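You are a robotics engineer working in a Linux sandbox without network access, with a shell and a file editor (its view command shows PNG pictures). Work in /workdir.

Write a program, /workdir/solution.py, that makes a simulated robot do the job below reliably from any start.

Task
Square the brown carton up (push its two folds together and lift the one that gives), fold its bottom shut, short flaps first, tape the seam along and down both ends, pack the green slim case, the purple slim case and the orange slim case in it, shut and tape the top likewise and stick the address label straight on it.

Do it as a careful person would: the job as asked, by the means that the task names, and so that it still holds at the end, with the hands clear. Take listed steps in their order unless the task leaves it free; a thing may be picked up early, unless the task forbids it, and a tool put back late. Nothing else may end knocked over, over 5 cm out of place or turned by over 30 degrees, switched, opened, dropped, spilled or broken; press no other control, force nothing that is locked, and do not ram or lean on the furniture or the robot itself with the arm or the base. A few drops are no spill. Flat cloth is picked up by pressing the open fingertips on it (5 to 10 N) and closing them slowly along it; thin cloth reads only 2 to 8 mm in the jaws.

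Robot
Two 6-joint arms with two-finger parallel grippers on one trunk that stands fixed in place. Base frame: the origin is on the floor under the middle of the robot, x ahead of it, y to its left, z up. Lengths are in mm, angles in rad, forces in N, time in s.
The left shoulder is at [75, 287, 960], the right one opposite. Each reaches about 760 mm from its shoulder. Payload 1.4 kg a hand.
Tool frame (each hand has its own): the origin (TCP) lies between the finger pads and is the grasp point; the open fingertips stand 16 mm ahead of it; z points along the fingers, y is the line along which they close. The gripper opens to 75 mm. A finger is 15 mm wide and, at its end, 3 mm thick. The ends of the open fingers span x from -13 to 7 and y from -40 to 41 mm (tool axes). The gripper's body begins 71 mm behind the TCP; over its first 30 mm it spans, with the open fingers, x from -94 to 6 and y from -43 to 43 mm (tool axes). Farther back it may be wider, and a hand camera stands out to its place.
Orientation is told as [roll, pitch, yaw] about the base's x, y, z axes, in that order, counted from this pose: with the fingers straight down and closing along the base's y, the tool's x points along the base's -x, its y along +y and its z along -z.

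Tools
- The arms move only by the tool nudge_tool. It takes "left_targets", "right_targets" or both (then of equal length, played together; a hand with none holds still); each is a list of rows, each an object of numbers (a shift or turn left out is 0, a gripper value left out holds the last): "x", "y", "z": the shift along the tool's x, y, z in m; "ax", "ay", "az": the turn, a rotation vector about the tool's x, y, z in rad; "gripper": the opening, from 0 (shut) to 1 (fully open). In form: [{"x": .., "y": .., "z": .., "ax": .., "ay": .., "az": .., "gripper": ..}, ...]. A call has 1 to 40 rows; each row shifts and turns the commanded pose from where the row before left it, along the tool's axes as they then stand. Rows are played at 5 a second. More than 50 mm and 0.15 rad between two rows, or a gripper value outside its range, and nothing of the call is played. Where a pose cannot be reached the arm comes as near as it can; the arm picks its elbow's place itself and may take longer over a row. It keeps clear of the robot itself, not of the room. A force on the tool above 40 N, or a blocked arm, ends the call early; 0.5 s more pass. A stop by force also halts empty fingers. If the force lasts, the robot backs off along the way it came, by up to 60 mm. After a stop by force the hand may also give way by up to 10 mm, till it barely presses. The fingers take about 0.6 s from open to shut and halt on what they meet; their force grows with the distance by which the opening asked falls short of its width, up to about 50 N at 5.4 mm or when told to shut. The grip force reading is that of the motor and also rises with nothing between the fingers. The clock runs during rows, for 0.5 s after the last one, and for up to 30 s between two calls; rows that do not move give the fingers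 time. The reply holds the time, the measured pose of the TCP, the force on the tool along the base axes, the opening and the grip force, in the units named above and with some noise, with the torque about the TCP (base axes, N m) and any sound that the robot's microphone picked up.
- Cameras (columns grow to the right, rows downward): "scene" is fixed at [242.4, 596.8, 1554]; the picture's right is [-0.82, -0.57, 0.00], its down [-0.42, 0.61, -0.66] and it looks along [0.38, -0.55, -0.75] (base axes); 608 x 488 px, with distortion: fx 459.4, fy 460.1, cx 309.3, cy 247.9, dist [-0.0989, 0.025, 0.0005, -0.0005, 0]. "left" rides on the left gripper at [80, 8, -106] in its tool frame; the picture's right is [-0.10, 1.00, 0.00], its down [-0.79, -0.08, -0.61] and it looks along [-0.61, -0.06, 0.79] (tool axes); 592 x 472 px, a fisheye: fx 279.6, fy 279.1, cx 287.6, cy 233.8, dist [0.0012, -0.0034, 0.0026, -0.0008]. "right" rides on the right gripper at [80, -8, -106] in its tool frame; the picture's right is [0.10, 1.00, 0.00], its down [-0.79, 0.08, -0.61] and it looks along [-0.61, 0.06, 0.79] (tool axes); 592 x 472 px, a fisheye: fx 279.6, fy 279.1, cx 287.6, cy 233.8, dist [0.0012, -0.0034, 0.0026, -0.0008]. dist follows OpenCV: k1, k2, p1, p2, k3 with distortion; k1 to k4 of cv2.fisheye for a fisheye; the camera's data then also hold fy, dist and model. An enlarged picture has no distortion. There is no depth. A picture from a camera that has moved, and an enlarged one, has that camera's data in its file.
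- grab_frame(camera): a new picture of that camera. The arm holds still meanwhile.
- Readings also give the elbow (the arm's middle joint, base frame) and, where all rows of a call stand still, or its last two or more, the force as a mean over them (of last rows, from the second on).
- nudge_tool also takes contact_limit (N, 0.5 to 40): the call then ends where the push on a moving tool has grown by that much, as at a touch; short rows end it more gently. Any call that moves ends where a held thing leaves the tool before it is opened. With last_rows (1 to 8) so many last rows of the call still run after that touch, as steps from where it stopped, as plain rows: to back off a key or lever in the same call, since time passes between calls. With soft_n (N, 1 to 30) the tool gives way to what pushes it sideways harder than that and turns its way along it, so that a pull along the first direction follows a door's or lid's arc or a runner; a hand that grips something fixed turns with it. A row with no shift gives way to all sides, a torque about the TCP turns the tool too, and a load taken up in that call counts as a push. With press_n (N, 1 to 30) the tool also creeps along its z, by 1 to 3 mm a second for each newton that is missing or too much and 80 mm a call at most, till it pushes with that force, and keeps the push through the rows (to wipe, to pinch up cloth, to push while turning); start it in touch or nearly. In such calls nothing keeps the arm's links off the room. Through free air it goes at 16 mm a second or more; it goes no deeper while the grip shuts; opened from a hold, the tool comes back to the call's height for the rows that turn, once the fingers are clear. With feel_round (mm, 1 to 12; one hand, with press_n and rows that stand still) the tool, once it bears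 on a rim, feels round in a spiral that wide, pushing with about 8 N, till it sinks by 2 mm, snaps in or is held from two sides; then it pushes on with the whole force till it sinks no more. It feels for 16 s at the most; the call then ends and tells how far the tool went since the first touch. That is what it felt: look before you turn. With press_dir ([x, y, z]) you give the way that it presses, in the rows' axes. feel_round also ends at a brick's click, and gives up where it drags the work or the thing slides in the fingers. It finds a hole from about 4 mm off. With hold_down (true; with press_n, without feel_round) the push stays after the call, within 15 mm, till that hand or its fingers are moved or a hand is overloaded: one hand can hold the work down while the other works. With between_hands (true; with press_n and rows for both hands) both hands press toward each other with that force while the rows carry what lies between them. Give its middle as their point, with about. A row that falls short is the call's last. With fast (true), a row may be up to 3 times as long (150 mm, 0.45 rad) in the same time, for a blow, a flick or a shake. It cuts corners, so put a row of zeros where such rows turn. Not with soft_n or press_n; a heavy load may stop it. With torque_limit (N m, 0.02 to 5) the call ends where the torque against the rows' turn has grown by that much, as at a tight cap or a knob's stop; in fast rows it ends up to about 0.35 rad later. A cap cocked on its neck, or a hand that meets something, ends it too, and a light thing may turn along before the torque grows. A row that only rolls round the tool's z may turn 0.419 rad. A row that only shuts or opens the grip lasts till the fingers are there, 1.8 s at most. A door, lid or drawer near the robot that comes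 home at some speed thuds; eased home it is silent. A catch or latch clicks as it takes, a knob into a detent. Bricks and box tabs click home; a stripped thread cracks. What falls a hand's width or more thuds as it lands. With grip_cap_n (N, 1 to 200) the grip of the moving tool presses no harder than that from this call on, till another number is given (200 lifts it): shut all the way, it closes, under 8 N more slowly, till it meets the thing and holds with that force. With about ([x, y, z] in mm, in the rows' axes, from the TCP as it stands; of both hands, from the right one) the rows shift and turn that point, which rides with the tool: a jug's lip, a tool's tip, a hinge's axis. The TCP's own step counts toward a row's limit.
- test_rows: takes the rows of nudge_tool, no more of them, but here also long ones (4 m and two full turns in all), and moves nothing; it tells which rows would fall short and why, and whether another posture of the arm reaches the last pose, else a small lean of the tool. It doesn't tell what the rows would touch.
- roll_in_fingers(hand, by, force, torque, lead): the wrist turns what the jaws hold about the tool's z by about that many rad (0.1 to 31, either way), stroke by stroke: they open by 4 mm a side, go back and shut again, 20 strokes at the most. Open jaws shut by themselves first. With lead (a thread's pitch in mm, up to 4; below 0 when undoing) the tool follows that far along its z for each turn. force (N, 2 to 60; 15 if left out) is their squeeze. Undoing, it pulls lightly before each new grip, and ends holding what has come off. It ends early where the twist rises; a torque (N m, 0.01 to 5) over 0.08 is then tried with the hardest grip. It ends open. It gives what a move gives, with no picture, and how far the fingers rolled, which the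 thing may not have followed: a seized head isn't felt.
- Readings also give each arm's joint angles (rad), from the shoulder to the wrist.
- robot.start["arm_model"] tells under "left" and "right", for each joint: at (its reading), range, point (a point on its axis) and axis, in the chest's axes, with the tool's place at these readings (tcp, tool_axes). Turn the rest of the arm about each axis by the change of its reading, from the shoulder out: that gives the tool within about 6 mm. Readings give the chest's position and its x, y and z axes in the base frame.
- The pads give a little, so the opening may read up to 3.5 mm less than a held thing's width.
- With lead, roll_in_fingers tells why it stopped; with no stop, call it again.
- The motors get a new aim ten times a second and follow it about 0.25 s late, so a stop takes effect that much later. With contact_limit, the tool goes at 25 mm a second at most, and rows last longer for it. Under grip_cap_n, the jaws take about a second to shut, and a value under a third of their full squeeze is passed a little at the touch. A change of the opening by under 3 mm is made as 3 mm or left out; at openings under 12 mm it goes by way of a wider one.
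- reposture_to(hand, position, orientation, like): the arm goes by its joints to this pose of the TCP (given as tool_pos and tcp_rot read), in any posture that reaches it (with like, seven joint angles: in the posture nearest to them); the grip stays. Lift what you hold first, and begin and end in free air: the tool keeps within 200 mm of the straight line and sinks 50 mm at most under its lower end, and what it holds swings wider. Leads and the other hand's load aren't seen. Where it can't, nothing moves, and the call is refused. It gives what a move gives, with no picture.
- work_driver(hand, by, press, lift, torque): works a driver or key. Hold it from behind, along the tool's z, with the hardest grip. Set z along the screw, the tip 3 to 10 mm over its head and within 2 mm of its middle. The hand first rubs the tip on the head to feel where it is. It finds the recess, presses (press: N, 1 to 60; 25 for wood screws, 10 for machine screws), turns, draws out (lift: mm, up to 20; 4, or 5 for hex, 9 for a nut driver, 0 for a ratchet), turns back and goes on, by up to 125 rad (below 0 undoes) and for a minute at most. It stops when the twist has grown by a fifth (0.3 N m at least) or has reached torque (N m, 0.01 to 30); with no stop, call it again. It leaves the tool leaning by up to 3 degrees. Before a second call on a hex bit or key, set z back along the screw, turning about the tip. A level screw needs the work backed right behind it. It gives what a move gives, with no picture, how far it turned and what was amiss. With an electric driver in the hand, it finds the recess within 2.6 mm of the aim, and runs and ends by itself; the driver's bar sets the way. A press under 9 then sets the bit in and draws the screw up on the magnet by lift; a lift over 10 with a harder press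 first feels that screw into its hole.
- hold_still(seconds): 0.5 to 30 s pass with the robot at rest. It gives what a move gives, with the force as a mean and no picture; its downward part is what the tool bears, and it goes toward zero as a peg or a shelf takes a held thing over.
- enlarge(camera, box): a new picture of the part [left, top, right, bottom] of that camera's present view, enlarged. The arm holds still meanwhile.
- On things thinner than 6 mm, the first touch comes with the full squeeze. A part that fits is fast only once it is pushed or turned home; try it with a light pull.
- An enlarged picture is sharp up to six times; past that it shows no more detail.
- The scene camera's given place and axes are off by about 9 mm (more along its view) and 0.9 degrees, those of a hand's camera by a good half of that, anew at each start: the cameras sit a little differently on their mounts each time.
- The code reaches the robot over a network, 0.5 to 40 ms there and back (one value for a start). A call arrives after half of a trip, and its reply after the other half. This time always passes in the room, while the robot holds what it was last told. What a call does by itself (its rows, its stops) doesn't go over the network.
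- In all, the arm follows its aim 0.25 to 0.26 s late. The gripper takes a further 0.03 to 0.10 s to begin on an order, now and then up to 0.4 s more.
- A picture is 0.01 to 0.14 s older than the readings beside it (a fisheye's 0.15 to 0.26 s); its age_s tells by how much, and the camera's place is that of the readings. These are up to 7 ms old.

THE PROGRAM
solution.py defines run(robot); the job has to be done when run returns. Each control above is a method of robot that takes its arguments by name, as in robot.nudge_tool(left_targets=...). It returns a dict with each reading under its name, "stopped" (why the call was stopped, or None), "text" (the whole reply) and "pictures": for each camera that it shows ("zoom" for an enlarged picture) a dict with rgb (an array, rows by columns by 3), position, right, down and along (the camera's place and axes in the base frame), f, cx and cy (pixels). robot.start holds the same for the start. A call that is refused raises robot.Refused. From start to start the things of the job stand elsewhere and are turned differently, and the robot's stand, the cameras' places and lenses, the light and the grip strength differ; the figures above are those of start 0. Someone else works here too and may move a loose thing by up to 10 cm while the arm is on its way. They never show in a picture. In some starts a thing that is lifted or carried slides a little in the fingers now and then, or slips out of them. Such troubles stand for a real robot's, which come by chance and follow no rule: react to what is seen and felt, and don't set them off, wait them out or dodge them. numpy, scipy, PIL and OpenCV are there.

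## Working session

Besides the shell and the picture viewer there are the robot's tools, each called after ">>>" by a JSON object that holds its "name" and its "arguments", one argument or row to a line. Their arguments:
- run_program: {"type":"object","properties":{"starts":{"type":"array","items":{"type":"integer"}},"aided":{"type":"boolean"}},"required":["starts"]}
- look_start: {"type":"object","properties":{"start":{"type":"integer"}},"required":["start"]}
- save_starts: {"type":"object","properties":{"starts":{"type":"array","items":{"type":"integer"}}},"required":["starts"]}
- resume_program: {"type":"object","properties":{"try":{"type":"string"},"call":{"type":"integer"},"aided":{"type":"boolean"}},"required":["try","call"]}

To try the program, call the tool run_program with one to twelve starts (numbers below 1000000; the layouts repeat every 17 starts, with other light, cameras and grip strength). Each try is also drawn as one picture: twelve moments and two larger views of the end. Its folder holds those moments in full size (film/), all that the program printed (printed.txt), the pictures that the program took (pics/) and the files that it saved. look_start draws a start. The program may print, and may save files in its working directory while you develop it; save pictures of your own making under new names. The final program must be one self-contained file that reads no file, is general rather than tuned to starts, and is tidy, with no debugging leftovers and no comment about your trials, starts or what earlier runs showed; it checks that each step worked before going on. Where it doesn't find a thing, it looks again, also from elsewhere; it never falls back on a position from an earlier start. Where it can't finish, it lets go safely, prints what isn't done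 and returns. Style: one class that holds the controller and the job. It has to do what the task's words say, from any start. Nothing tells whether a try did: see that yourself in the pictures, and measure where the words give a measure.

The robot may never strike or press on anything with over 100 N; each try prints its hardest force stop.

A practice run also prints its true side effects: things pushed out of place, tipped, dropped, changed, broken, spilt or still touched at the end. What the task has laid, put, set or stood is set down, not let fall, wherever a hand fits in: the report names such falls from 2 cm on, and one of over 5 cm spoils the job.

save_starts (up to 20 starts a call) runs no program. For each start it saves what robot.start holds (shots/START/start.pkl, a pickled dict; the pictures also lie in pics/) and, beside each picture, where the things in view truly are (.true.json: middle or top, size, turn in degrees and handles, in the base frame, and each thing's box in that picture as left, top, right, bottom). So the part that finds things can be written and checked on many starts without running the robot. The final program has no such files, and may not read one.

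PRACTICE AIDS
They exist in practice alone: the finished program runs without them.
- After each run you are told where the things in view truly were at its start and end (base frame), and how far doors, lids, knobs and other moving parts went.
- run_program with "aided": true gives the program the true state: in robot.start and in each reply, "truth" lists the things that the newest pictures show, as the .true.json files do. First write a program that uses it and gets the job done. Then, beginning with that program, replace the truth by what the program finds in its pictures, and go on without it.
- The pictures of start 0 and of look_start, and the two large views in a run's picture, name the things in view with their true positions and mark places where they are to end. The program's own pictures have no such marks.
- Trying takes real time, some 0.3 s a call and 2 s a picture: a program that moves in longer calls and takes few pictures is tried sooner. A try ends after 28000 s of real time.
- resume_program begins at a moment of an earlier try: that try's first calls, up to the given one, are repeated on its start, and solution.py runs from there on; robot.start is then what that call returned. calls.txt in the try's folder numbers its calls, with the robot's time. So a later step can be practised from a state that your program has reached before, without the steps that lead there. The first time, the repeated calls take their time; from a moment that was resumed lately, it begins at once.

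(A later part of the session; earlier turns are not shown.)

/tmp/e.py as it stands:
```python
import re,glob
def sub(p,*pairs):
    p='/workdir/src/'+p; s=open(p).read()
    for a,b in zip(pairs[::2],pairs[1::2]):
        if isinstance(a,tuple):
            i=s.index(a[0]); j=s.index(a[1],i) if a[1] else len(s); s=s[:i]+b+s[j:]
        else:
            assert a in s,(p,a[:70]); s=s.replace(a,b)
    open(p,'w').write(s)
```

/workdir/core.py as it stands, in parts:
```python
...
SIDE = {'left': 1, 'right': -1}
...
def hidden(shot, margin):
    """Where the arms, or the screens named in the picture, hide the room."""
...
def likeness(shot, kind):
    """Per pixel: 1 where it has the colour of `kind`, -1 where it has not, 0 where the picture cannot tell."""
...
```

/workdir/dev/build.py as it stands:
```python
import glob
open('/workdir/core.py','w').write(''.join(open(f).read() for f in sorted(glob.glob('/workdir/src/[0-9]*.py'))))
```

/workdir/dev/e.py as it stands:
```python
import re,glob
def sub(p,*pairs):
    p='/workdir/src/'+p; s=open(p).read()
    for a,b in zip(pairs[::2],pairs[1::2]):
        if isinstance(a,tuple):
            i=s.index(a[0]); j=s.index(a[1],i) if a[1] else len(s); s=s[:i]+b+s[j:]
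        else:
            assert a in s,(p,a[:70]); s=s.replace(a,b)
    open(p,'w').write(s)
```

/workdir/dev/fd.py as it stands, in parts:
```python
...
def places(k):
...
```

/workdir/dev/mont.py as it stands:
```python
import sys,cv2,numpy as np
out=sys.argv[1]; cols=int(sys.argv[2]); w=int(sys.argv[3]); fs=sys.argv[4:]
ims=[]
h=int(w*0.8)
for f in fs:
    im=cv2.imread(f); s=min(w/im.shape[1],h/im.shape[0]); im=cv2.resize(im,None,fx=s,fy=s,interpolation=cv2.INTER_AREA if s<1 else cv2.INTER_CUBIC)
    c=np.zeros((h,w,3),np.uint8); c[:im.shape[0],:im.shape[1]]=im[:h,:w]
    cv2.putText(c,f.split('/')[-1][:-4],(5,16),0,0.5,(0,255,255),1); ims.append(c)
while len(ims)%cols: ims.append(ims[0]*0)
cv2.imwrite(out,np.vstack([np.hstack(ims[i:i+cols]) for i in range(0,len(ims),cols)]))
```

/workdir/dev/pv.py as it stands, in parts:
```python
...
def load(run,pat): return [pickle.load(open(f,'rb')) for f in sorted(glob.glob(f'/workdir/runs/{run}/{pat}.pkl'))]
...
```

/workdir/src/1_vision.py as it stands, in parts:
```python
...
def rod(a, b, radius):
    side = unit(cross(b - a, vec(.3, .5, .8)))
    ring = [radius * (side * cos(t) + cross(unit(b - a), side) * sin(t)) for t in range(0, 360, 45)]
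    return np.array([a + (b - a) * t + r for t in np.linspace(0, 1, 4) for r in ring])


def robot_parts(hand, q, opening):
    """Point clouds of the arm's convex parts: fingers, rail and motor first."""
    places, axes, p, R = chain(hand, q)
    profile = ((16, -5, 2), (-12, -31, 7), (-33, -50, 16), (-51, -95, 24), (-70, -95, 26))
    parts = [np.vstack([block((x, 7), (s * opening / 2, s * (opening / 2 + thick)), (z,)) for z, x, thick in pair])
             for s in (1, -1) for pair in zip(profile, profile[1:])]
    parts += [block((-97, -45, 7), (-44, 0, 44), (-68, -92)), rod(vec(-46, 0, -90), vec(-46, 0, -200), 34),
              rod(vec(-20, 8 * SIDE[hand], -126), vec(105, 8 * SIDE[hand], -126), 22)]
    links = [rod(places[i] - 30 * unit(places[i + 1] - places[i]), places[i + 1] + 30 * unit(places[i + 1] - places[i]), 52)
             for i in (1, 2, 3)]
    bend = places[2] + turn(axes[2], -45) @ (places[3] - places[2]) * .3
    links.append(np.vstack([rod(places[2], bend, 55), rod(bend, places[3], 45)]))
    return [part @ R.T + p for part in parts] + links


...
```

```bash
cd /workdir; dev/S 106 12; cat dev/T
```

```text
--- 106_start35
spot purple case None q0.24
143:set_up 420:seal 471:set_upright 
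follow#503 standing None q [0.85] l [0.01] TRUE [399,8,792,-2]
ERR #503 the carton is not as it should be [put_case:1583, find_carton:1155, follow:908] TRUE [399,8,792,-2]
 #542>> right hand out of reach: row 3 (row 3: the arm would meet the robots body; short by 10.0 mm and 0.0 rad)
 #544>> right hand out of reach: row 2 (row 2: the arm would meet the robots body; short by 3.0 mm and 0.0 rad)
 #590>> the right forearm leant on something, up to 5 N
 #591>> the right forearm leant on something, up to 6 N
 #600>> the right forearm leant on something, up to 5 N
663:pack 915:seal 972:label 996:job 
--- 106_start36
138:set_up 
follow#272 standing None q [0.8] l [0.03] TRUE [391,72,876,26]
ERR #272 the carton is not as it should be [seal:1459, fold_last_flap:1226, find_carton:1155, follow:908] TRUE [391,72,876,26]
follow#301 standing None q [0.78] l [0.03] TRUE [395,58,876,25]
ERR #301 the carton is not as it should be [seal:1459, fold_last_flap:1226, find_carton:1155, follow:908] TRUE [395,58,876,25]
follow#350 standing None q [0.76] l [0.03] TRUE [390,61,876,25]
ERR #350 the carton is not as it should be [seal:1459, fold_last_flap:1226, find_carton:1155, follow:908] TRUE [390,61,876,25]
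follow#398 standing None q [0.75] l [0.03] TRUE [389,61,876,27]
ERR #398 the carton is not as it should be [seal:1459, fold_last_flap:1226, find_carton:1155, follow:908] TRUE [389,61,876,27]
430:job 
--- 106_start37
ERR #98 a fingertip slipped off its fold [square:1002] TRUE [457,133,747,1]
182:set_up 446:seal 481:set_upright 
 #555>> the right forearm leant on something, up to 5 N
 #556>> the right forearm leant on something, up to 5 N
624:pack 865:seal 920:label 947:job 
--- 106_start38
138:set_up 406:seal 438:set_upright 
 #535>> the right forearm leant on something, up to 5 N
 #536>> the right forearm leant on something, up to 5 N
 #548>> the right forearm leant on something, up to 5 N
607:pack 
 #830>> stopped in row 11 (left hand): the held thing left the tool
ERR #830 the arms were stopped: stopped in row 11 (left hand): the held thing left the tool [lay_gun_down:1304] TRUE [384,57,792,25]
880:seal 936:label 961:job 
--- 106_start41
136:set_up 407:seal 440:set_upright 611:pack 869:seal 
ERR #888 the label is not in the fingers [lay_label:1711] TRUE [391,60,792,24]
spot address label None q-0.00
spot address label None q0.74
spot address label None q0.68
spot address label None q0.77
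ERR #914 the address label was not found [take_label:1679, come_to:884, find:870] TRUE [391,60,792,24]
spot address label None q-0.03
spot address label None q0.68
spot address label None q0.74
 #941>> right hand out of reach: row 21 (row 21: the arm would meet the other arm; short by 7.0 mm and 0.017 rad)
ERR #941 reposture_to was refused: it found no way there; nothing moved [take_label:1679, come_to:886, regain_command:712, call:24, call:553] TRUE [391,60,792,24]
--- 106_start45
138:set_up 
 #304>> stopped in row 1 (left hand): the held thing left the tool
ERR #304 the arms were stopped: stopped in row 1 (left hand): the held thing left the tool [tape_near_end:1369] TRUE [392,70,876,26]
503:seal 552:set_upright 
 #634>> the right forearm leant on something, up to 5 N
698:pack 959:seal 1016:label 1040:job 
--- 106_start46
spot orange case None q0.48
spot orange case None q0.15
follow#128 tube None q [0.83] l [0.02] TRUE [469,97,854,-3]
follow#133 tube None q [0.83] l [0.02] TRUE [469,97,854,-3]
follow#165 standing None q [0.84] l [0.01] TRUE [414,47,876,6]
follow#170 standing None q [0.81] l [0.01] TRUE [414,47,876,6]
175:set_up 
follow#205 standing None q [0.84, 0.84, 0.85, 0.84] l [0.01, 0.03, 0.03, 0.03] TRUE [414,47,876,6]
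follow#210 standing None q [0.81, 0.81, 0.82, 0.82] l [0.01, 0.03, 0.03, 0.04] TRUE [414,47,876,6]
follow#239 standing None q [0.83] l [0.01] TRUE [396,50,876,18]
follow#244 standing None q [0.8] l [0.01] TRUE [396,50,876,18]
follow#311 standing None q [0.79] l [0.03] TRUE [407,49,876,26]
--- 106_start47
138:set_up 408:seal 442:set_upright 
 #550>> the right forearm leant on something, up to 5 N
628:pack 876:seal 930:label 956:job 
--- 106_start48
141:set_up 425:seal 474:set_upright 
 #561>> the right forearm leant on something, up to 4 N
631:pack 884:seal 941:label 968:job 
--- 106_start50
spot orange case None q0.40
spot orange case None q0.30
148:set_up 
 #343>> stopped in row 4 (left hand): the arm was blocked
ERR #343 the arms were stopped: stopped in row 4 (left hand): the arm was blocked [tape_near_end:1374, lay:1347, roll:1334] TRUE [446,48,876,24]
 #422>> stopped in row 4 (left hand): the arm was blocked
ERR #422 the arms were stopped: stopped in row 4 (left hand): the arm was blocked [tape_near_end:1374, lay:1347, roll:1334] TRUE [444,36,876,26]
 #505>> stopped in row 4 (left hand): the arm was blocked
ERR #505 the arms were stopped: stopped in row 4 (left hand): the arm was blocked [tape_near_end:1374, lay:1347, roll:1334] TRUE [446,20,876,26]
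 #507>> stopped in row 6 (left hand): the arm was blocked
ERR #507 the arms were stopped: stopped in row 6 (left hand): the arm was blocked [let_go:1762] TRUE [442,20,876,26]
 #606>> stopped in row 4 (left hand): the arm was blocked
#!/bin/bash
# trace of run $1 from call $2 (to $3)
awk -v a=$2 -v b=${3:-99999} '/^#/{n=substr($1,2)+0} n>=a&&n<=b' /workdir/runs/$1*/trace.txt | grep -v "settle:" | sed -E 's/ t[0-9]+ ([a-z_]+):[0-9]+[^ ]* / \1 /; s/_shape//' | cut -c1-150
```

```bash
cd /workdir; cat > dev/lk.py <<'E'
"""lk.py kind run:n[,n] ... -> pictures and likeness maps"""
import sys,glob,pickle
sys.path.insert(0,'/workdir')
from core import *
kind=sys.argv[1]; rows=[]
for a in sys.argv[2:]:
    d,ns=a.split(':')
    for n in ns.split(','):
        f=glob.glob(f'/workdir/runs/{d}/p{int(n):03d}_*.pkl')[0]; s=pickle.load(open(f,'rb'))
        l=likeness(s,kind); im=np.dstack([np.clip(-l,0,1)*120,np.clip(l,0,1)*255,np.clip(-l,0,1)*120]).astype(np.uint8)
        rows.append(np.vstack([cv2.resize(x,(480,384),interpolation=cv2.INTER_AREA) for x in (s['rgb'][:,:,::-1],im)])); print(f,s['table'])
cv2.imwrite('/workdir/dev/a.png',np.hstack(rows))
E
ls runs/106_start36/p27* runs/106_start46/p12[6-8]*; python3 dev/lk.py card 106_start36:271,272 106_start46:126,128
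```

```text
runs/106_start36/p271_scene.pkl
runs/106_start36/p271_scene.png
runs/106_start36/p272_left.pkl
runs/106_start36/p272_left.png
runs/106_start46/p126_left.pkl
runs/106_start46/p126_left.png
runs/106_start46/p127_right.pkl
runs/106_start46/p127_right.png
runs/106_start46/p128_scene.pkl
runs/106_start46/p128_scene.png
/workdir/runs/106_start36/p271_scene.pkl [5.170484   5.1590553  5.08140436]
/workdir/runs/106_start36/p272_left.pkl [5.23644196 5.19849703 5.09986643]
/workdir/runs/106_start46/p126_left.pkl [4.98360662 4.93447393 4.82831374]
/workdir/runs/106_start46/p128_scene.pkl [4.77068462 4.81218436 4.81218436]
```

View /workdir/dev/a.png

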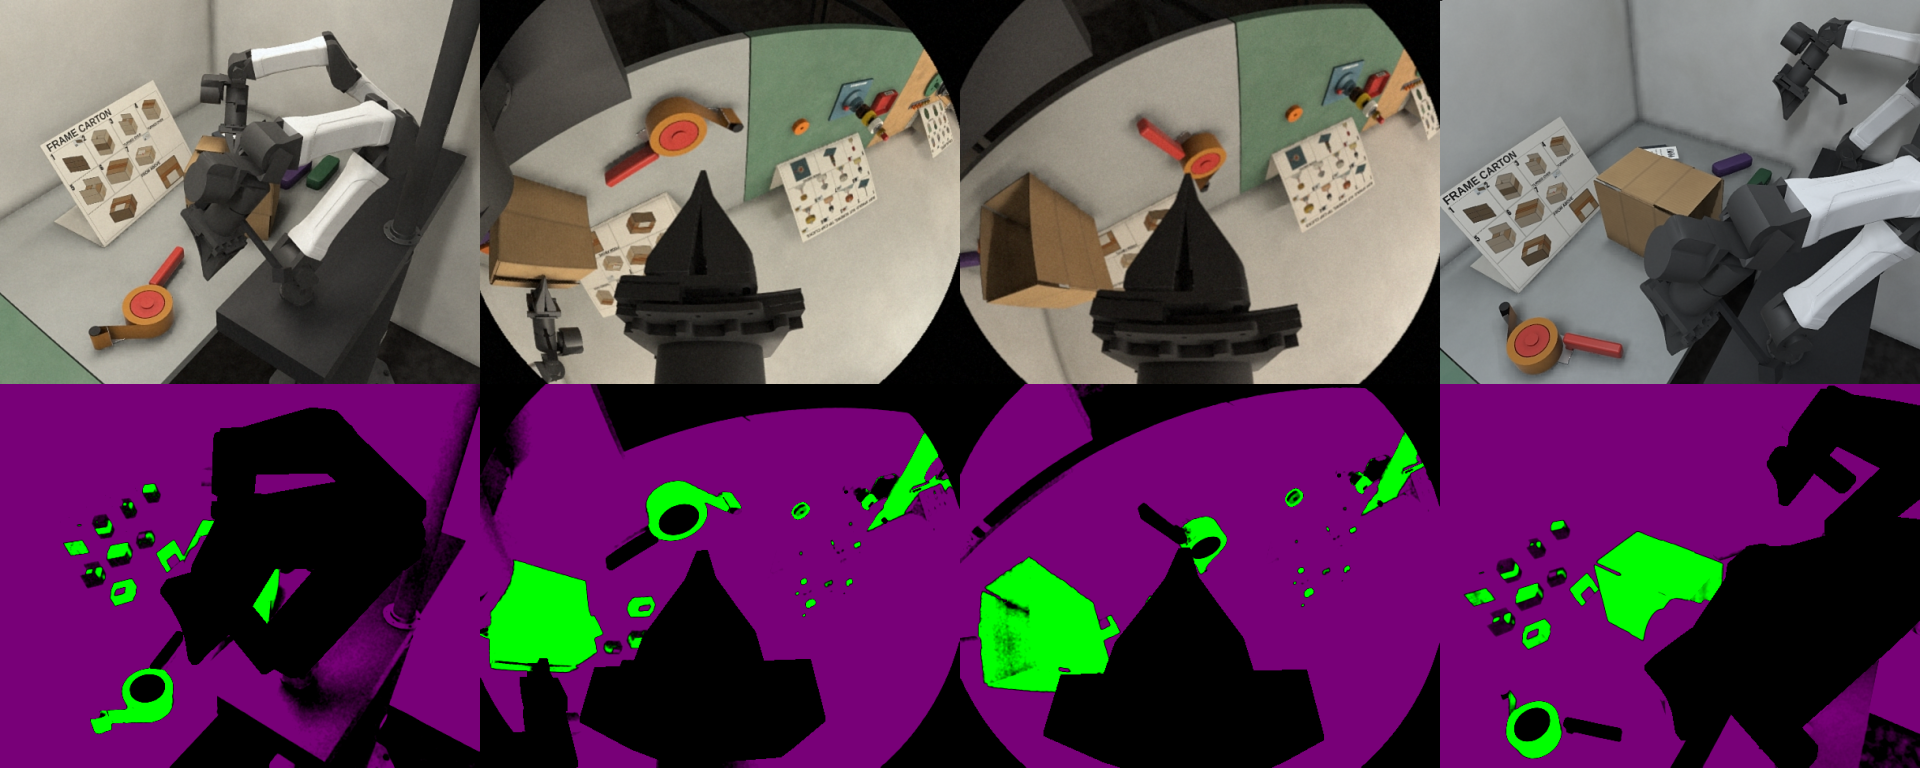

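```bash
cd /workdir; cat > dev/t7.py <<'E'
import sys,glob,pickle,json
sys.path.insert(0,'/workdir')
from core import *
np.set_printoptions(precision=2,suppress=True,linewidth=220)
for d in sorted(glob.glob('/workdir/runs/10[36]_*')):
    s=pickle.load(open(sorted(glob.glob(d+'/p*_scene.pkl'))[0],'rb')); k=int(d.split('start')[1])
    j=json.load(open(f'/workdir/shots/{k%17}/pics/000_scene.json'))
    print(k,k%17,s['place'].round(),s['axes'][:,2],j['position'],j['along'])
for k in range(17):
    j=json.load(open(f'/workdir/shots/{k}/pics/000_scene.json')); print(k,np.round(j['position']),end='; ')
ims=[]
for f in ['106_start36/p271_scene','106_start46/p128_scene','106_start46/p133_scene','106_start46/p138_scene']:
    try: s=pickle.load(open('/workdir/runs/'+f+'.pkl','rb'))
    except FileNotFoundError: continue
    im=cv2.resize(s['rgb'][:,:,::-1],None,fx=1.3,fy=1.3); m=cv2.resize(hidden(s,0).astype(np.uint8),None,fx=1.3,fy=1.3)
    im=np.clip(im*1.5,0,255).astype(np.uint8)
    cv2.drawContours(im,cv2.findContours(m,cv2.RETR_LIST,cv2.CHAIN_APPROX_NONE)[0],-1,(0,0,255),1); ims.append(im)
cv2.imwrite('/workdir/dev/a.png',np.vstack([np.hstack(ims[:2]),np.hstack(ims[2:])]))
E
python3 dev/t7.py; ls dev/*.py | xargs -n1 basename | tr '\n' ' '
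```

```text
11 11 [  91.  968. 1641.] [ 0.33 -0.72 -0.61] [95.9, 978.3, 1639.9] [0.353, -0.7054, -0.6147]
12 12 [ 260.  815. 1365.] [ 0.22 -0.8  -0.56] [275.0, 807.8, 1373.3] [0.2369, -0.8013, -0.5494]
14 14 [ 220.  995. 1588.] [ 0.22 -0.78 -0.59] [221.7, 998.7, 1588.3] [0.2287, -0.7738, -0.5907]
17 0 [ 199.  667. 1445.] [ 0.39 -0.64 -0.66] [242.4, 596.8, 1554.0] [0.3775, -0.5472, -0.747]
18 1 [ -77.  884. 2211.] [ 0.27 -0.52 -0.81] [-82.1, 901.3, 2201.9] [0.2968, -0.5307, -0.7939]
19 2 [ -43.  961. 1598.] [ 0.3  -0.76 -0.58] [165.1, 722.7, 1406.7] [0.3228, -0.7096, -0.6263]
6 6 [  26.  943. 2276.] [ 0.23 -0.54 -0.81] [24.3, 943.7, 2278.5] [0.2299, -0.5413, -0.8088]
9 9 [ 280.  708. 1371.] [ 0.21 -0.77 -0.6 ] [285.5, 716.9, 1381.7] [0.2339, -0.7679, -0.5964]
35 1 [ 135.  738. 1354.] [ 0.24 -0.77 -0.59] [-82.1, 901.3, 2201.9] [0.2968, -0.5307, -0.7939]
36 2 [-206.  863. 1606.] [ 0.45 -0.64 -0.63] [165.1, 722.7, 1406.7] [0.3228, -0.7096, -0.6263]
37 3 [ 194.  775. 1804.] [ 0.2  -0.66 -0.72] [345.5, 590.7, 1527.5] [0.1499, -0.6824, -0.7154]
38 4 [ 132.  581. 1548.] [ 0.38 -0.53 -0.76] [192.4, 602.2, 1554.8] [0.3157, -0.5721, -0.757]
41 7 [-349.  896. 2070.] [ 0.44 -0.53 -0.72] [-26.8, 652.7, 1876.6] [0.2983, -0.5255, -0.7968]
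45 11 [-123. 1292. 1806.] [ 0.33 -0.76 -0.57] [95.9, 978.3, 1639.9] [0.353, -0.7054, -0.6147]
46 12 [  68.  665. 1487.] [ 0.37 -0.65 -0.66] [275.0, 807.8, 1373.3] [0.2369, -0.8013, -0.5494]
47 13 [ 244.  708. 1474.] [ 0.32 -0.65 -0.69] [98.6, 1193.0, 2036.7] [0.2084, -0.6812, -0.7019]
48 14 [ 263.  744. 1337.] [ 0.23 -0.79 -0.57] [221.7, 998.7, 1588.3] [0.2287, -0.7738, -0.5907]
50 16 [ 220.  902. 1697.] [ 0.24 -0.69 -0.69] [368.0, 677.7, 1449.5] [0.1371, -0.7396, -0.6589]
ba.py base.py build.py cal2.py clear.py dd.py dry.py e.py fake.py fd.py fitcal.py fitk.py gap.py h.py job.py kin.py kin0.py lay.py lay2.py lk.py mo.py mont.py ov.py pv.py rect.py s1.py s2.py s3.py s4.py s4a.py s5.py sol_full.py t1.py t2.py t3.py t4.py t5.py t7.py tab.py tp.py 
```

View /workdir/dev/a.png

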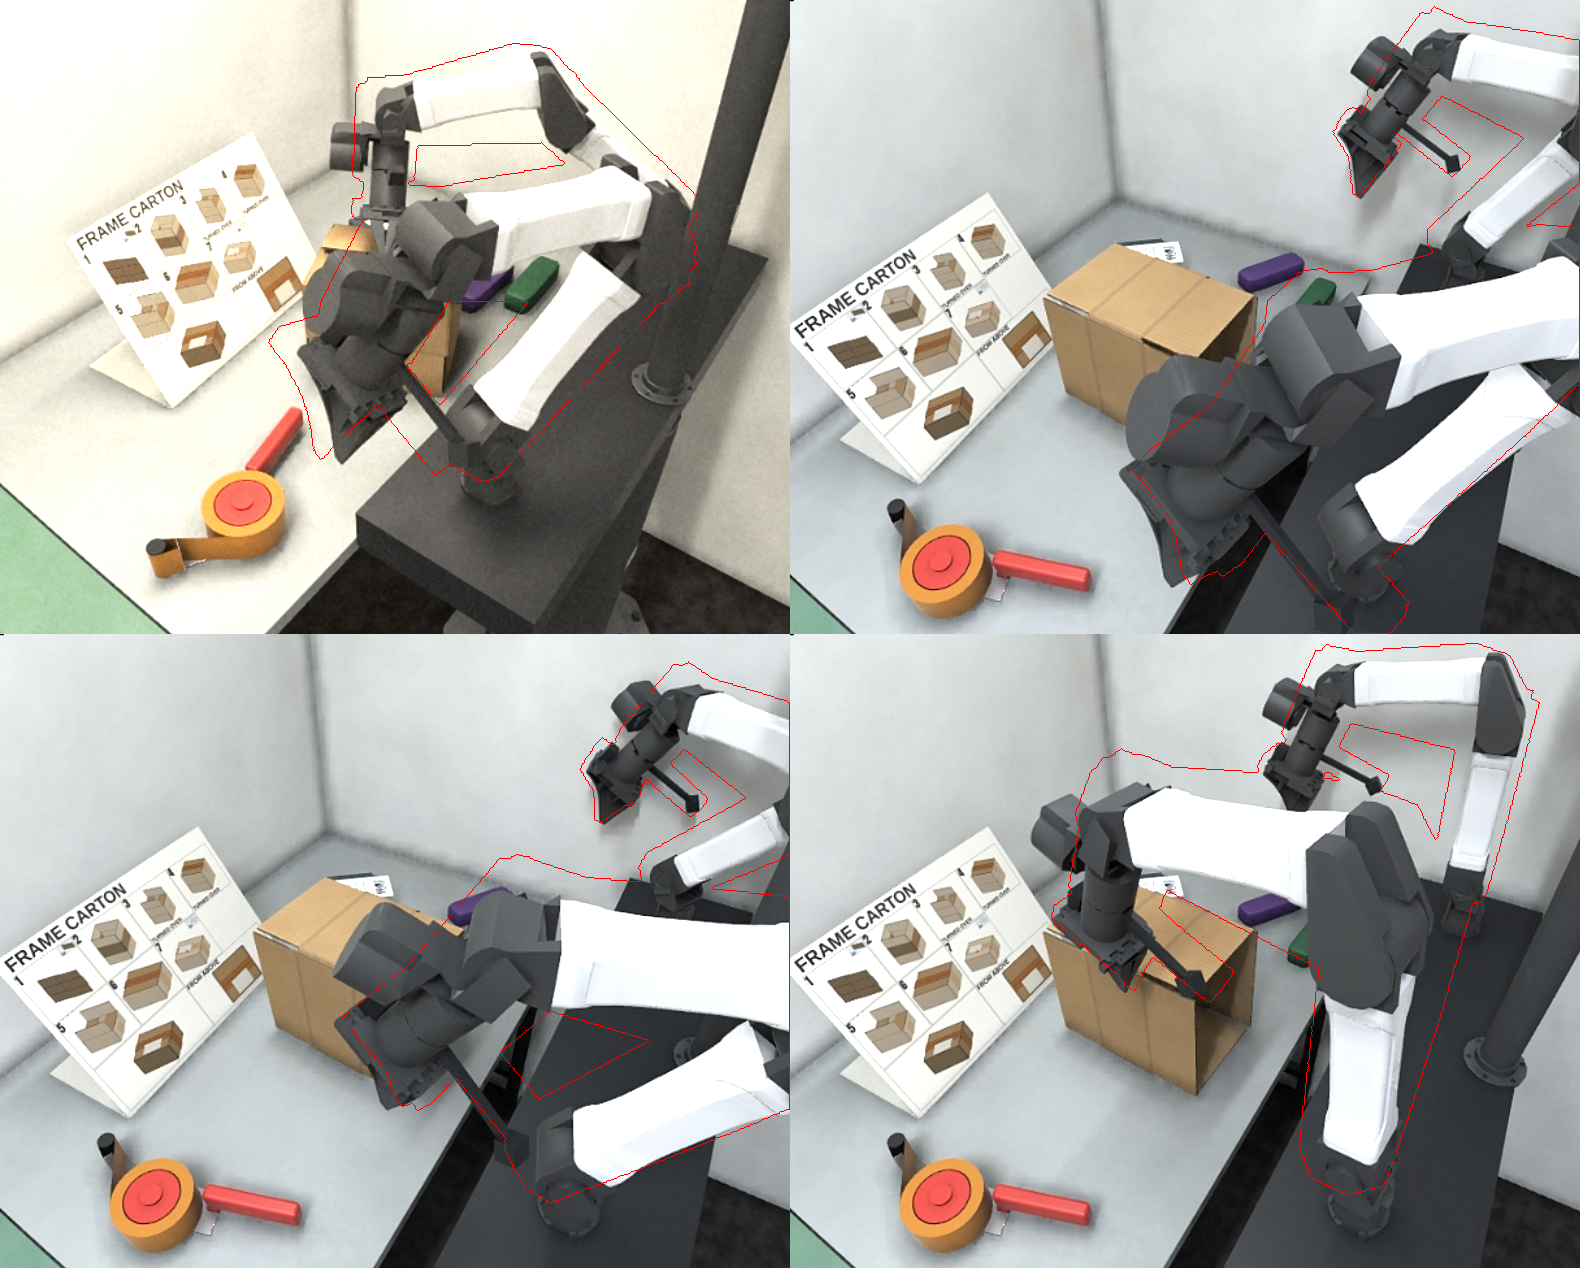

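```bash
cd /workdir/dev; python3 - <<'E'
from e import *
sub('1_vision.py',"""    links.append(np.vstack([rod(places[2], bend, 55), rod(bend, places[3], 45)]))
""","""    links += [np.vstack([rod(places[2], bend, 55), rod(bend, places[3], 45)]),
              rod(places[4], places[4] + 102 * SIDE[hand] * axes[4], 38)]
""")
E
cd ..; python3 dev/build.py; sed -i 's/^for d in sorted/for d in [] and sorted/; s/^for k in range(17)/for k in []/' dev/t7.py; python3 dev/t7.py; ls runs/106_start41/p88[4-9]*png; dev/T 106_start50 325 345
```

```text
runs/106_start41/p884_left.png
runs/106_start41/p886_scene.png
runs/106_start41/p887_left.png
runs/106_start41/p888_scene.png
#326 take_gun l p[439,375,757] e[-2,-1,-4] r[0,0,0] F[0,0,2] g60 m0.57
#329 take_gun l p[440,376,761] e[0,1,0] r[0,0,0] F[0,0,0] g22 m0.57
#330 fetch_gun l p[439,376,887] e[-2,0,-3] r[0,1,0] F[0,0,1] g22 m0.46
#331 tape_near_end l p[291,115,985] e[-4,3,-10] r[1,2,0] F[-1,1,2] g22 m0.34
    gun [-2.   0.   1.6] q0.99
#333 tape_near_end l p[301,3,861] e[-8,8,-10] r[2,1,0] F[2,-3,-2] g22 m0.39
#338 touch l p[326,7,869] e[-3,2,-3] r[0,0,0] F[1,-1,-1] g22 m0.40
#339 touch l p[328,10,866] e[-5,3,-6] r[1,0,0] F[1,-2,-1] g22 m0.41
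#340 touch l p[333,11,867] e[-5,2,-5] r[0,0,0] F[0,0,0] g22 m0.41
#341 touch l p[332,12,865] e[-10,0,-7] r[1,1,-1] F[1,0,0] g22 m0.42
#342 touch l p[331,9,869] e[-4,1,-3] r[0,1,0] F[3,0,-1] g22 m0.41
==   #343>> stopped in row 4 (left hand): the arm was blocked; the commanded pose is now the measured one
#343 roll l p[310,-18,1046] e[0,0,0] r[0,0,0] F[0,0,-3] g22 m0.40
#343 roll r p[433,94,927] e[0,0,0] r[0,0,0] F[0,0,0] g0 m0.24
== ERR #343 the arms were stopped: stopped in row 4 (left hand): the arm was blocked; the commanded pose is now the measured one ['tape_near_end:1374'
#345 let_go l p[306,-21,1042] e[-2,-3,4] r[0,0,-1] F[-1,2,0] g22 m0.37
#345 let_go r p[435,96,935] e[3,2,6] r[1,0,0] F[0,0,-1] g12 m0.24
```

View /workdir/dev/a.png

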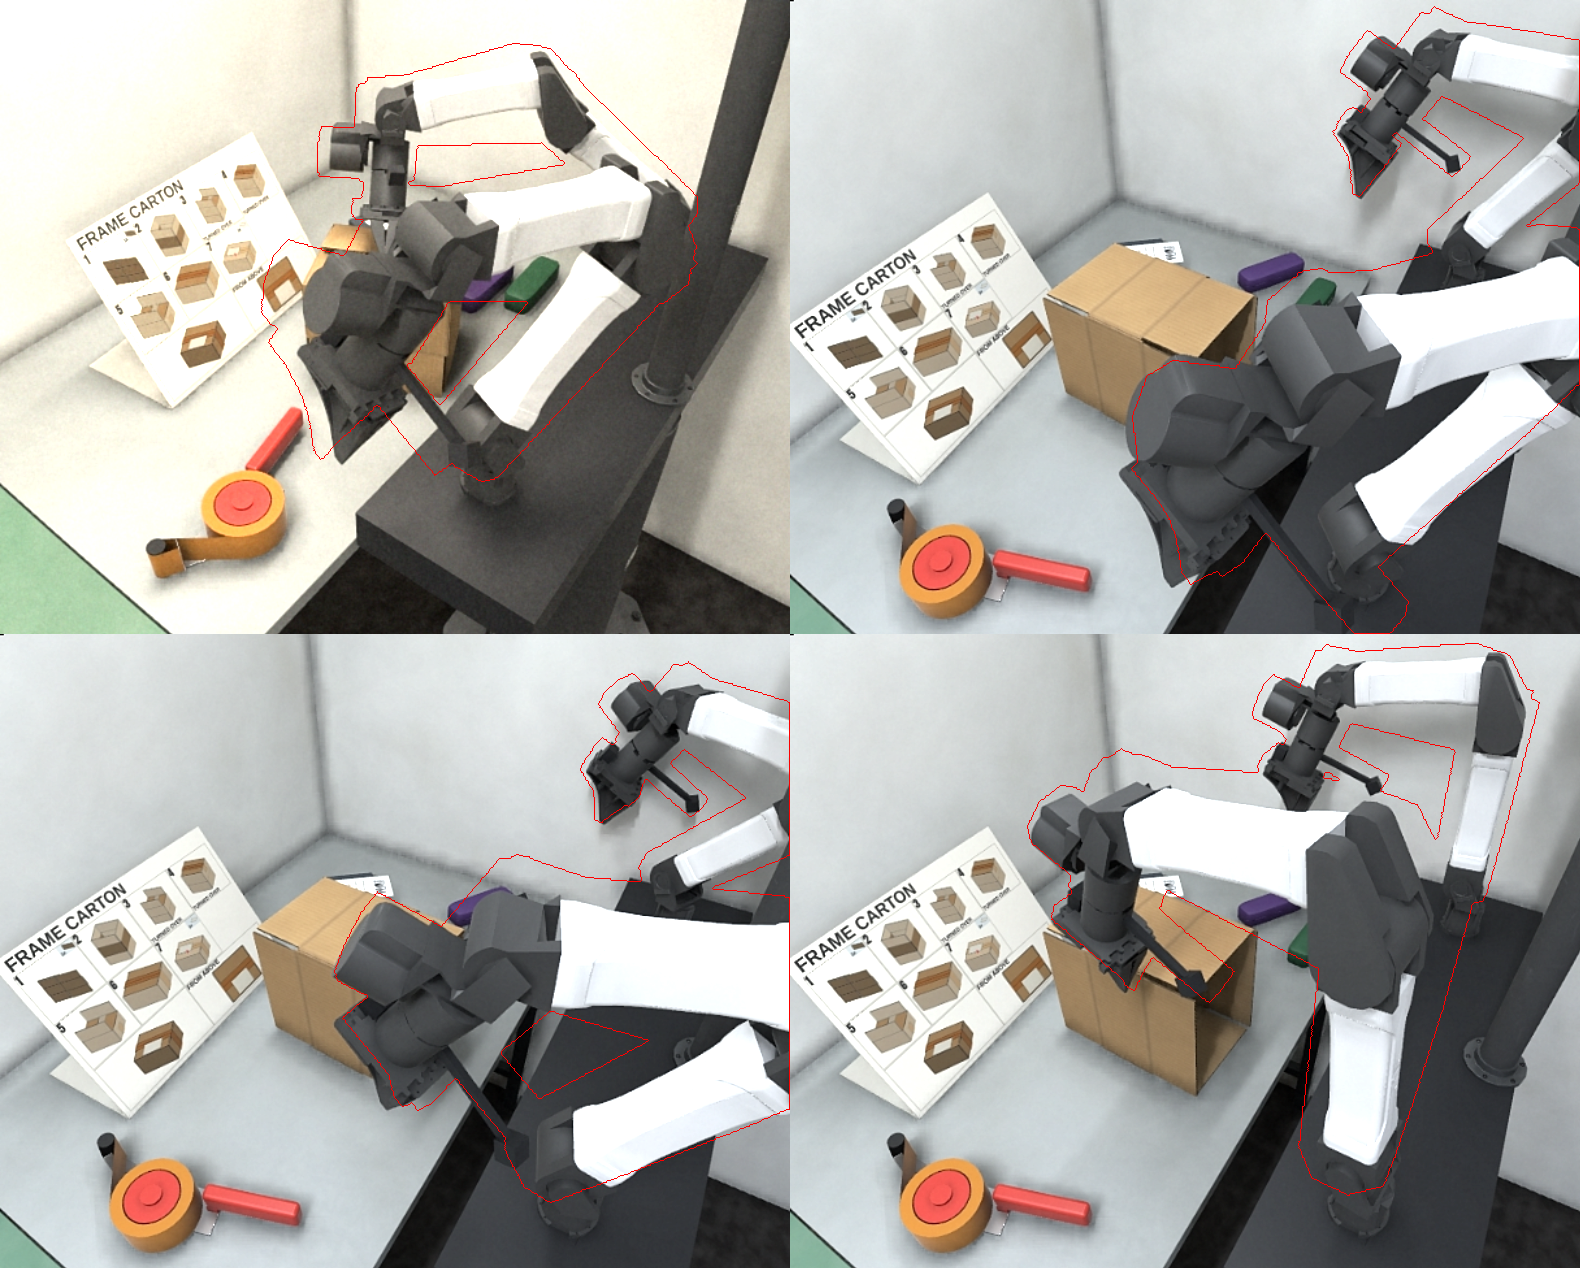

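```bash
cd /workdir; ls runs/106_start50 | grep -v "^p[0-9]\|^ck"; sed -n 340,346p runs/106_start50/calls.txt | cut -c1-400; dev/T 106_start50 416 424;  dev/T 106_start50 500 509; ls runs/106_start50/ck*
```

```text
calls.txt
core_used.py
film
film.png
log.txt
pics
printed.txt
solution.py
trace.txt
340 523.4 s nudge_tool
341 524.5 s nudge_tool
342 525.6 s nudge_tool
343 527.4 s nudge_tool
344 529.0 s hold_still
345 530.7 s nudge_tool
346 533.9 s nudge_tool
#416 tape_near_end l p[302,-16,862] e[-7,6,-9] r[2,1,0] F[1,-1,0] g22 m0.42
#418 touch l p[323,-9,866] e[-5,2,-6] r[1,1,-1] F[0,0,0] g22 m0.43
#419 touch l p[331,-6,870] e[6,7,-2] r[1,0,2] F[3,0,0] g22 m0.43
#420 roll l p[330,-5,863] e[-3,4,-9] r[1,1,0] F[5,4,2] g22 m0.43
#420 roll r p[436,83,925] e[-2,4,-2] r[0,-1,0] F[-5,-4,-10] g0 m0.28
    roll [-124,5,-62] [6,1,2] [11,34,0] [] T[-128,7,-63] tilt0
  #422>> heard: rip
==   #422>> stopped in row 4 (left hand): the arm was blocked; the commanded pose is now the measured one
#422 roll l p[309,-35,1063] e[0,0,0] r[0,0,0] F[0,0,-4] g22 m0.48
#422 roll r p[433,86,927] e[0,0,0] r[0,0,0] F[0,0,0] g0 m0.27
== ERR #422 the arms were stopped: stopped in row 4 (left hand): the arm was blocked; the commanded pose is now the measured one ['tape_near_end:1374'
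#424 let_go l p[310,-36,1062] e[2,-2,4] r[-1,0,0] F[-2,4,0] g22 m0.46
#424 let_go r p[435,88,933] e[2,2,4] r[1,-1,0] F[0,0,-1] g12 m0.27
  #425>> heard: snap
#501 touch l p[325,-22,868] e[-4,0,-4] r[0,0,0] F[0,1,1] g22 m0.45
#502 touch l p[332,-17,870] e[6,7,-1] r[1,-1,2] F[2,0,0] g22 m0.45
#503 roll l p[332,-18,866] e[-1,2,-5] r[0,0,1] F[5,4,2] g22 m0.45
#503 roll r p[438,67,926] e[-2,2,-1] r[-1,-1,0] F[-5,-3,-11] g0 m0.25
    roll [-124,3,-58] [7,1,2] [10,29,1] [] T[-128,10,-60] tilt0
  #505>> heard: rip
==   #505>> stopped in row 4 (left hand): the arm was blocked; the commanded pose is now the measured one
#505 roll l p[310,-47,1061] e[0,0,0] r[0,0,0] F[0,0,-4] g22 m0.51
#505 roll r p[435,69,927] e[0,0,0] r[0,0,0] F[0,0,0] g0 m0.26
== ERR #505 the arms were stopped: stopped in row 4 (left hand): the arm was blocked; the commanded pose is now the measured one ['tape_near_end:1374'
  #507>> heard: snap
==   #507>> stopped in row 6 (left hand): the arm was blocked; the commanded pose is now the measured one
#507 let_go l p[306,-48,1047] e[0,0,0] r[0,0,0] F[0,0,-3] g22 m0.46
#507 let_go r p[436,74,936] e[0,0,0] r[0,0,0] F[0,0,0] g12 m0.28
== ERR #507 the arms were stopped: stopped in row 6 (left hand): the arm was blocked; the commanded pose is now the measured one ['let_go:1762', 'move
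#509 let_go l p[304,-46,1042] e[0,0,5] r[0,0,0] F[1,-2,-1] g22 m0.41
#509 let_go r p[437,77,943] e[2,3,6] r[1,0,0] F[0,0,-1] g24 m0.27
runs/106_start50/ck148.pk
runs/106_start50/ck364.pk
runs/106_start50/ck443.pk
runs/106_start50/ck528.pk
runs/106_start50/ck59.pk
runs/106_start50/ck627.pk
runs/106_start50/ck649.pk
```

```bash
cd /workdir; python3 dev/mont.py dev/a.png 3 600 runs/106_start41/p886_scene.png runs/106_start41/p887_left.png runs/106_start41/p888_scene.png; cat dev/F
```

```text
#!/bin/bash
# montage of film frames: F run i j k...
r=$(ls -d /workdir/runs/$1* | head -1); shift; fs=(); a=($r/film/*.png); for i in "$@"; do fs+=("${a[$i]}"); done
python3 /workdir/dev/mont.py /workdir/dev/a.png ${C:-3} ${W:-500} "${fs[@]}"
```

View /workdir/dev/a.png

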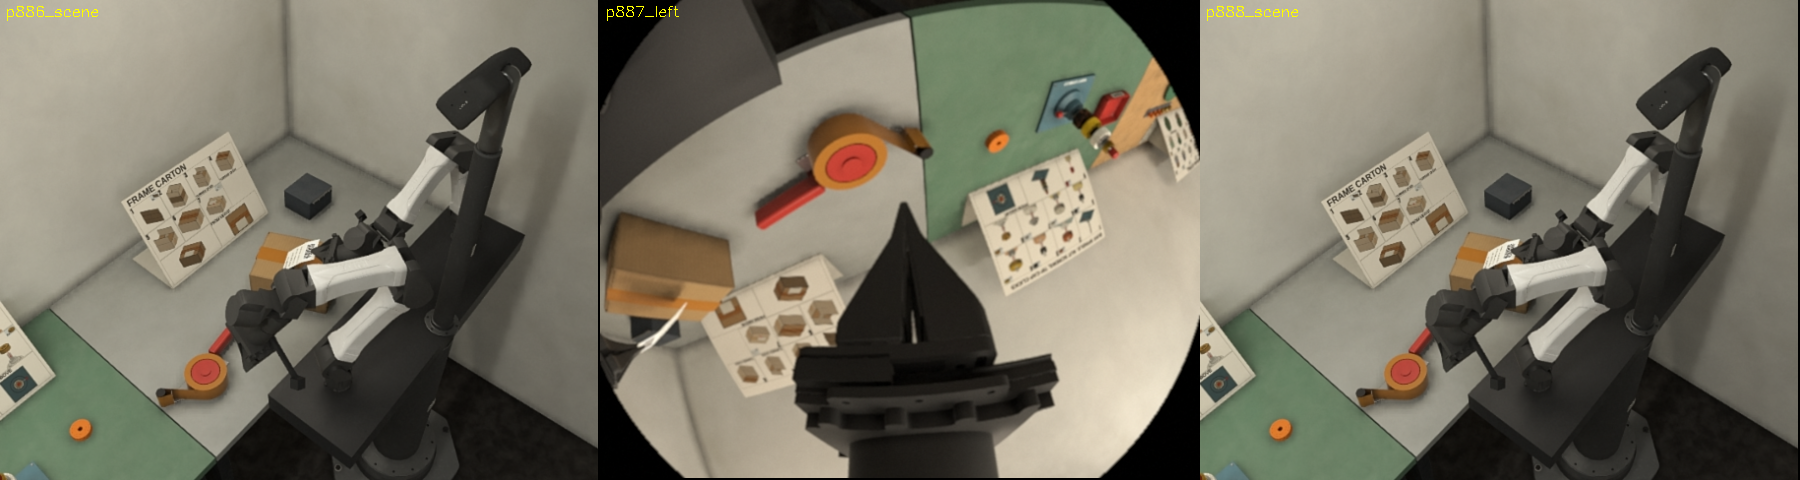

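```bash
cd /workdir; cut -c1-150 runs/105*/log.txt | sed 's/\[[-0-9,]*\] \(STOP\)\?$/\1/' | awk 'NR<=14 || /STOP|AIM|variants|^\{/ || p; {p=0} /STOP/{p=0}' | head -70; grep -h -i "block" runs/*/log.txt | cut -c1-140 | sed 's/#[0-9]*//; s/row [0-9]*/row N/' | sort | uniq -c | sort -rn | head
```

```text
AIM (-160, 40) down
err [-2,4,30] 30 0.095 [6,-15,-24,-55,18,24] F [1.1, 2.6, -5.9] 6.5 [-0.11, -0.02, -0.08] 
  #382>> stopped in row 2 (left hand): the arm was blocked; the commanded pose is now the measured one
err [-3,6,41] 41 0.170 [8,-29,13,-155,20,17] F [1.0, 0.1, -1.3] 1.6 [-0.12, -0.08, 0.01] STOP
AIM (-160, 40) up
err [1,5,29] 29 0.074 [-8,-9,-45,-16,8,34] F [-1.1, 0.5, -7.1] 7.2 [-0.06, -0.22, -0.04] 
err [0,5,34] 34 0.084 [-8,-10,-53,-18,8,34] F [-0.4, 1.2, -9.0] 9.1 [-0.04, -0.18, -0.04] 
err [0,5,34] 34 0.084 [-8,-9,-55,-17,8,34] F [-0.5, 0.4, -8.6] 8.6 [-0.07, -0.18, -0.01] 
err [0,5,36] 36 0.086 [-7,-8,-59,-17,8,32] F [-1.4, 2.0, -9.4] 9.7 [0.0, -0.22, -0.01] 
err [0,5,35] 35 0.085 [-8,-7,-57,-19,8,32] F [0.2, 0.8, -9.5] 9.5 [-0.05, -0.17, -0.04] 
err [1,5,35] 36 0.085 [-8,-5,-59,-18,8,32] F [-0.8, 1.5, -8.9] 9.1 [-0.05, -0.23, -0.01] 
AIM (-160, 40) left
err [2,2,29] 29 0.063 [-8,5,-61,-4,6,29] F [-1.6, 2.5, -8.9] 9.4 [-0.05, -0.18, -0.03] 
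  #390>> stopped in row 2 (left hand): the arm was blocked; the commanded pose is now the measured one
err [-2,8,41] 41 0.131 [-15,-28,-25,-80,-17,22] F [0.1, 0.2, -2.1] 2.1 [-0.1, -0.05, -0.03] STOP
AIM (-160, 40) back
err [-5,6,49] 50 0.145 [14,-25,-47,-73,21,-2] F [0.6, 1.6, -1.7] 2.4 [-0.11, -0.07, -0.05] STOP
AIM (-190, 60) down
err [0,6,40] 41 0.152 [-10,-19,-11,-117,-1,31] F [0.4, -0.1, -1.3] 1.4 [-0.08, -0.05, -0.01] STOP
AIM (-190, 60) up
AIM (-190, 60) left
err [-2,8,37] 38 0.131 [-7,-27,-13,-89,-9,20] F [-0.3, 0.4, -1.5] 1.6 [-0.1, -0.09, 0.01] STOP
AIM (-190, 60) back
err [-1,6,48] 48 0.152 [4,-14,-38,-99,10,5] F [1.0, -0.5, -2.5] 2.7 [-0.09, -0.08, -0.01] STOP
rest variants
{'rest': 0}
err [-2,5,37] 37 0.137 [-8,-22,-6,-109,-12,6] F [-0.1, -0.2, -1.3] 1.3 [-0.14, -0.08, 0.02] STOP
{'rest': 4}
err [3,4,44] 45 0.166 [-8,-10,-13,-142,11,3] F [0.0, 0.0, -2.0] 2.0 [-0.07, -0.11, -0.03] STOP
{'contact_limit': 40}
err [-1,2,34] 35 0.132 [-5,-8,-6,-119,-5,20] F [-1.0, 0.8, -0.6] 1.4 [-0.09, -0.06, 0.02] STOP
{'step': 5}
err [-1,2,32] 32 0.125 [8,-7,-6,-111,13,-2] F [-0.4, -0.4, -2.0] 2.1 [-0.1, -0.07, 0.01] STOP
{'fast': True}
err [-2,2,32] 32 0.120 [-8,-6,-10,-105,-18,22] F [-0.4, 0.2, -2.1] 2.1 [-0.07, -0.11, 0.02] STOP
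     33   >> stopped in row N (left hand): the arm was blocked; the commanded pose is now the measured one
      8 stopped in row N (left hand): the arm was blocked; the commanded pose is now the measured one
      8 E the arms were stopped: stopped in row N (left hand): the arm was blocked; the commanded pose is now the measured one
      6 ERR  the arms were stopped: stopped in row N (left hand): the arm was blocked; the commanded pose is now the measured one ['let_go:1731'
      5 ERR  the arms were stopped: stopped in row N (left hand): the arm was blocked; the commanded pose is now the measured one ['tape_near_en
      2 ERR  the arms were stopped: stopped in row N (left hand): the arm was blocked; the commanded pose is now the measured one ['tape_near_e
      2      >> stopped in row N (left hand): the arm was blocked; the commanded pose is now the measured one
      1 err [4,4,40] 40 0.148 [-0.013, -0.012, -0.01, -0.126, 0.011, 0.024] F [-0.1, 0.2, -1.2] [-0.1, -0.08, 0.02] [1.08, -0.65, 2.61, -0.5, 1.4, -
      1 err [3,2,39] 39 0.149 [-0.006, -0.011, -0.011, -0.126, 0.006, -0.004] F [-0.9, 0.4, -1.9] [-0.11, -0.07, 0.01] [1.04, -0.61, 2.73, -0.66, 1.
      1 err [3,-2,64] 64 0.200 [0.001, -0.005, -0.062, -0.132, 0.017, 0.006] F [-0.4, 0.4, -2.0] [-0.16, 0.0, 0.03] [1.16, -0.63, 2.75, -0.65, 1.48,
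```

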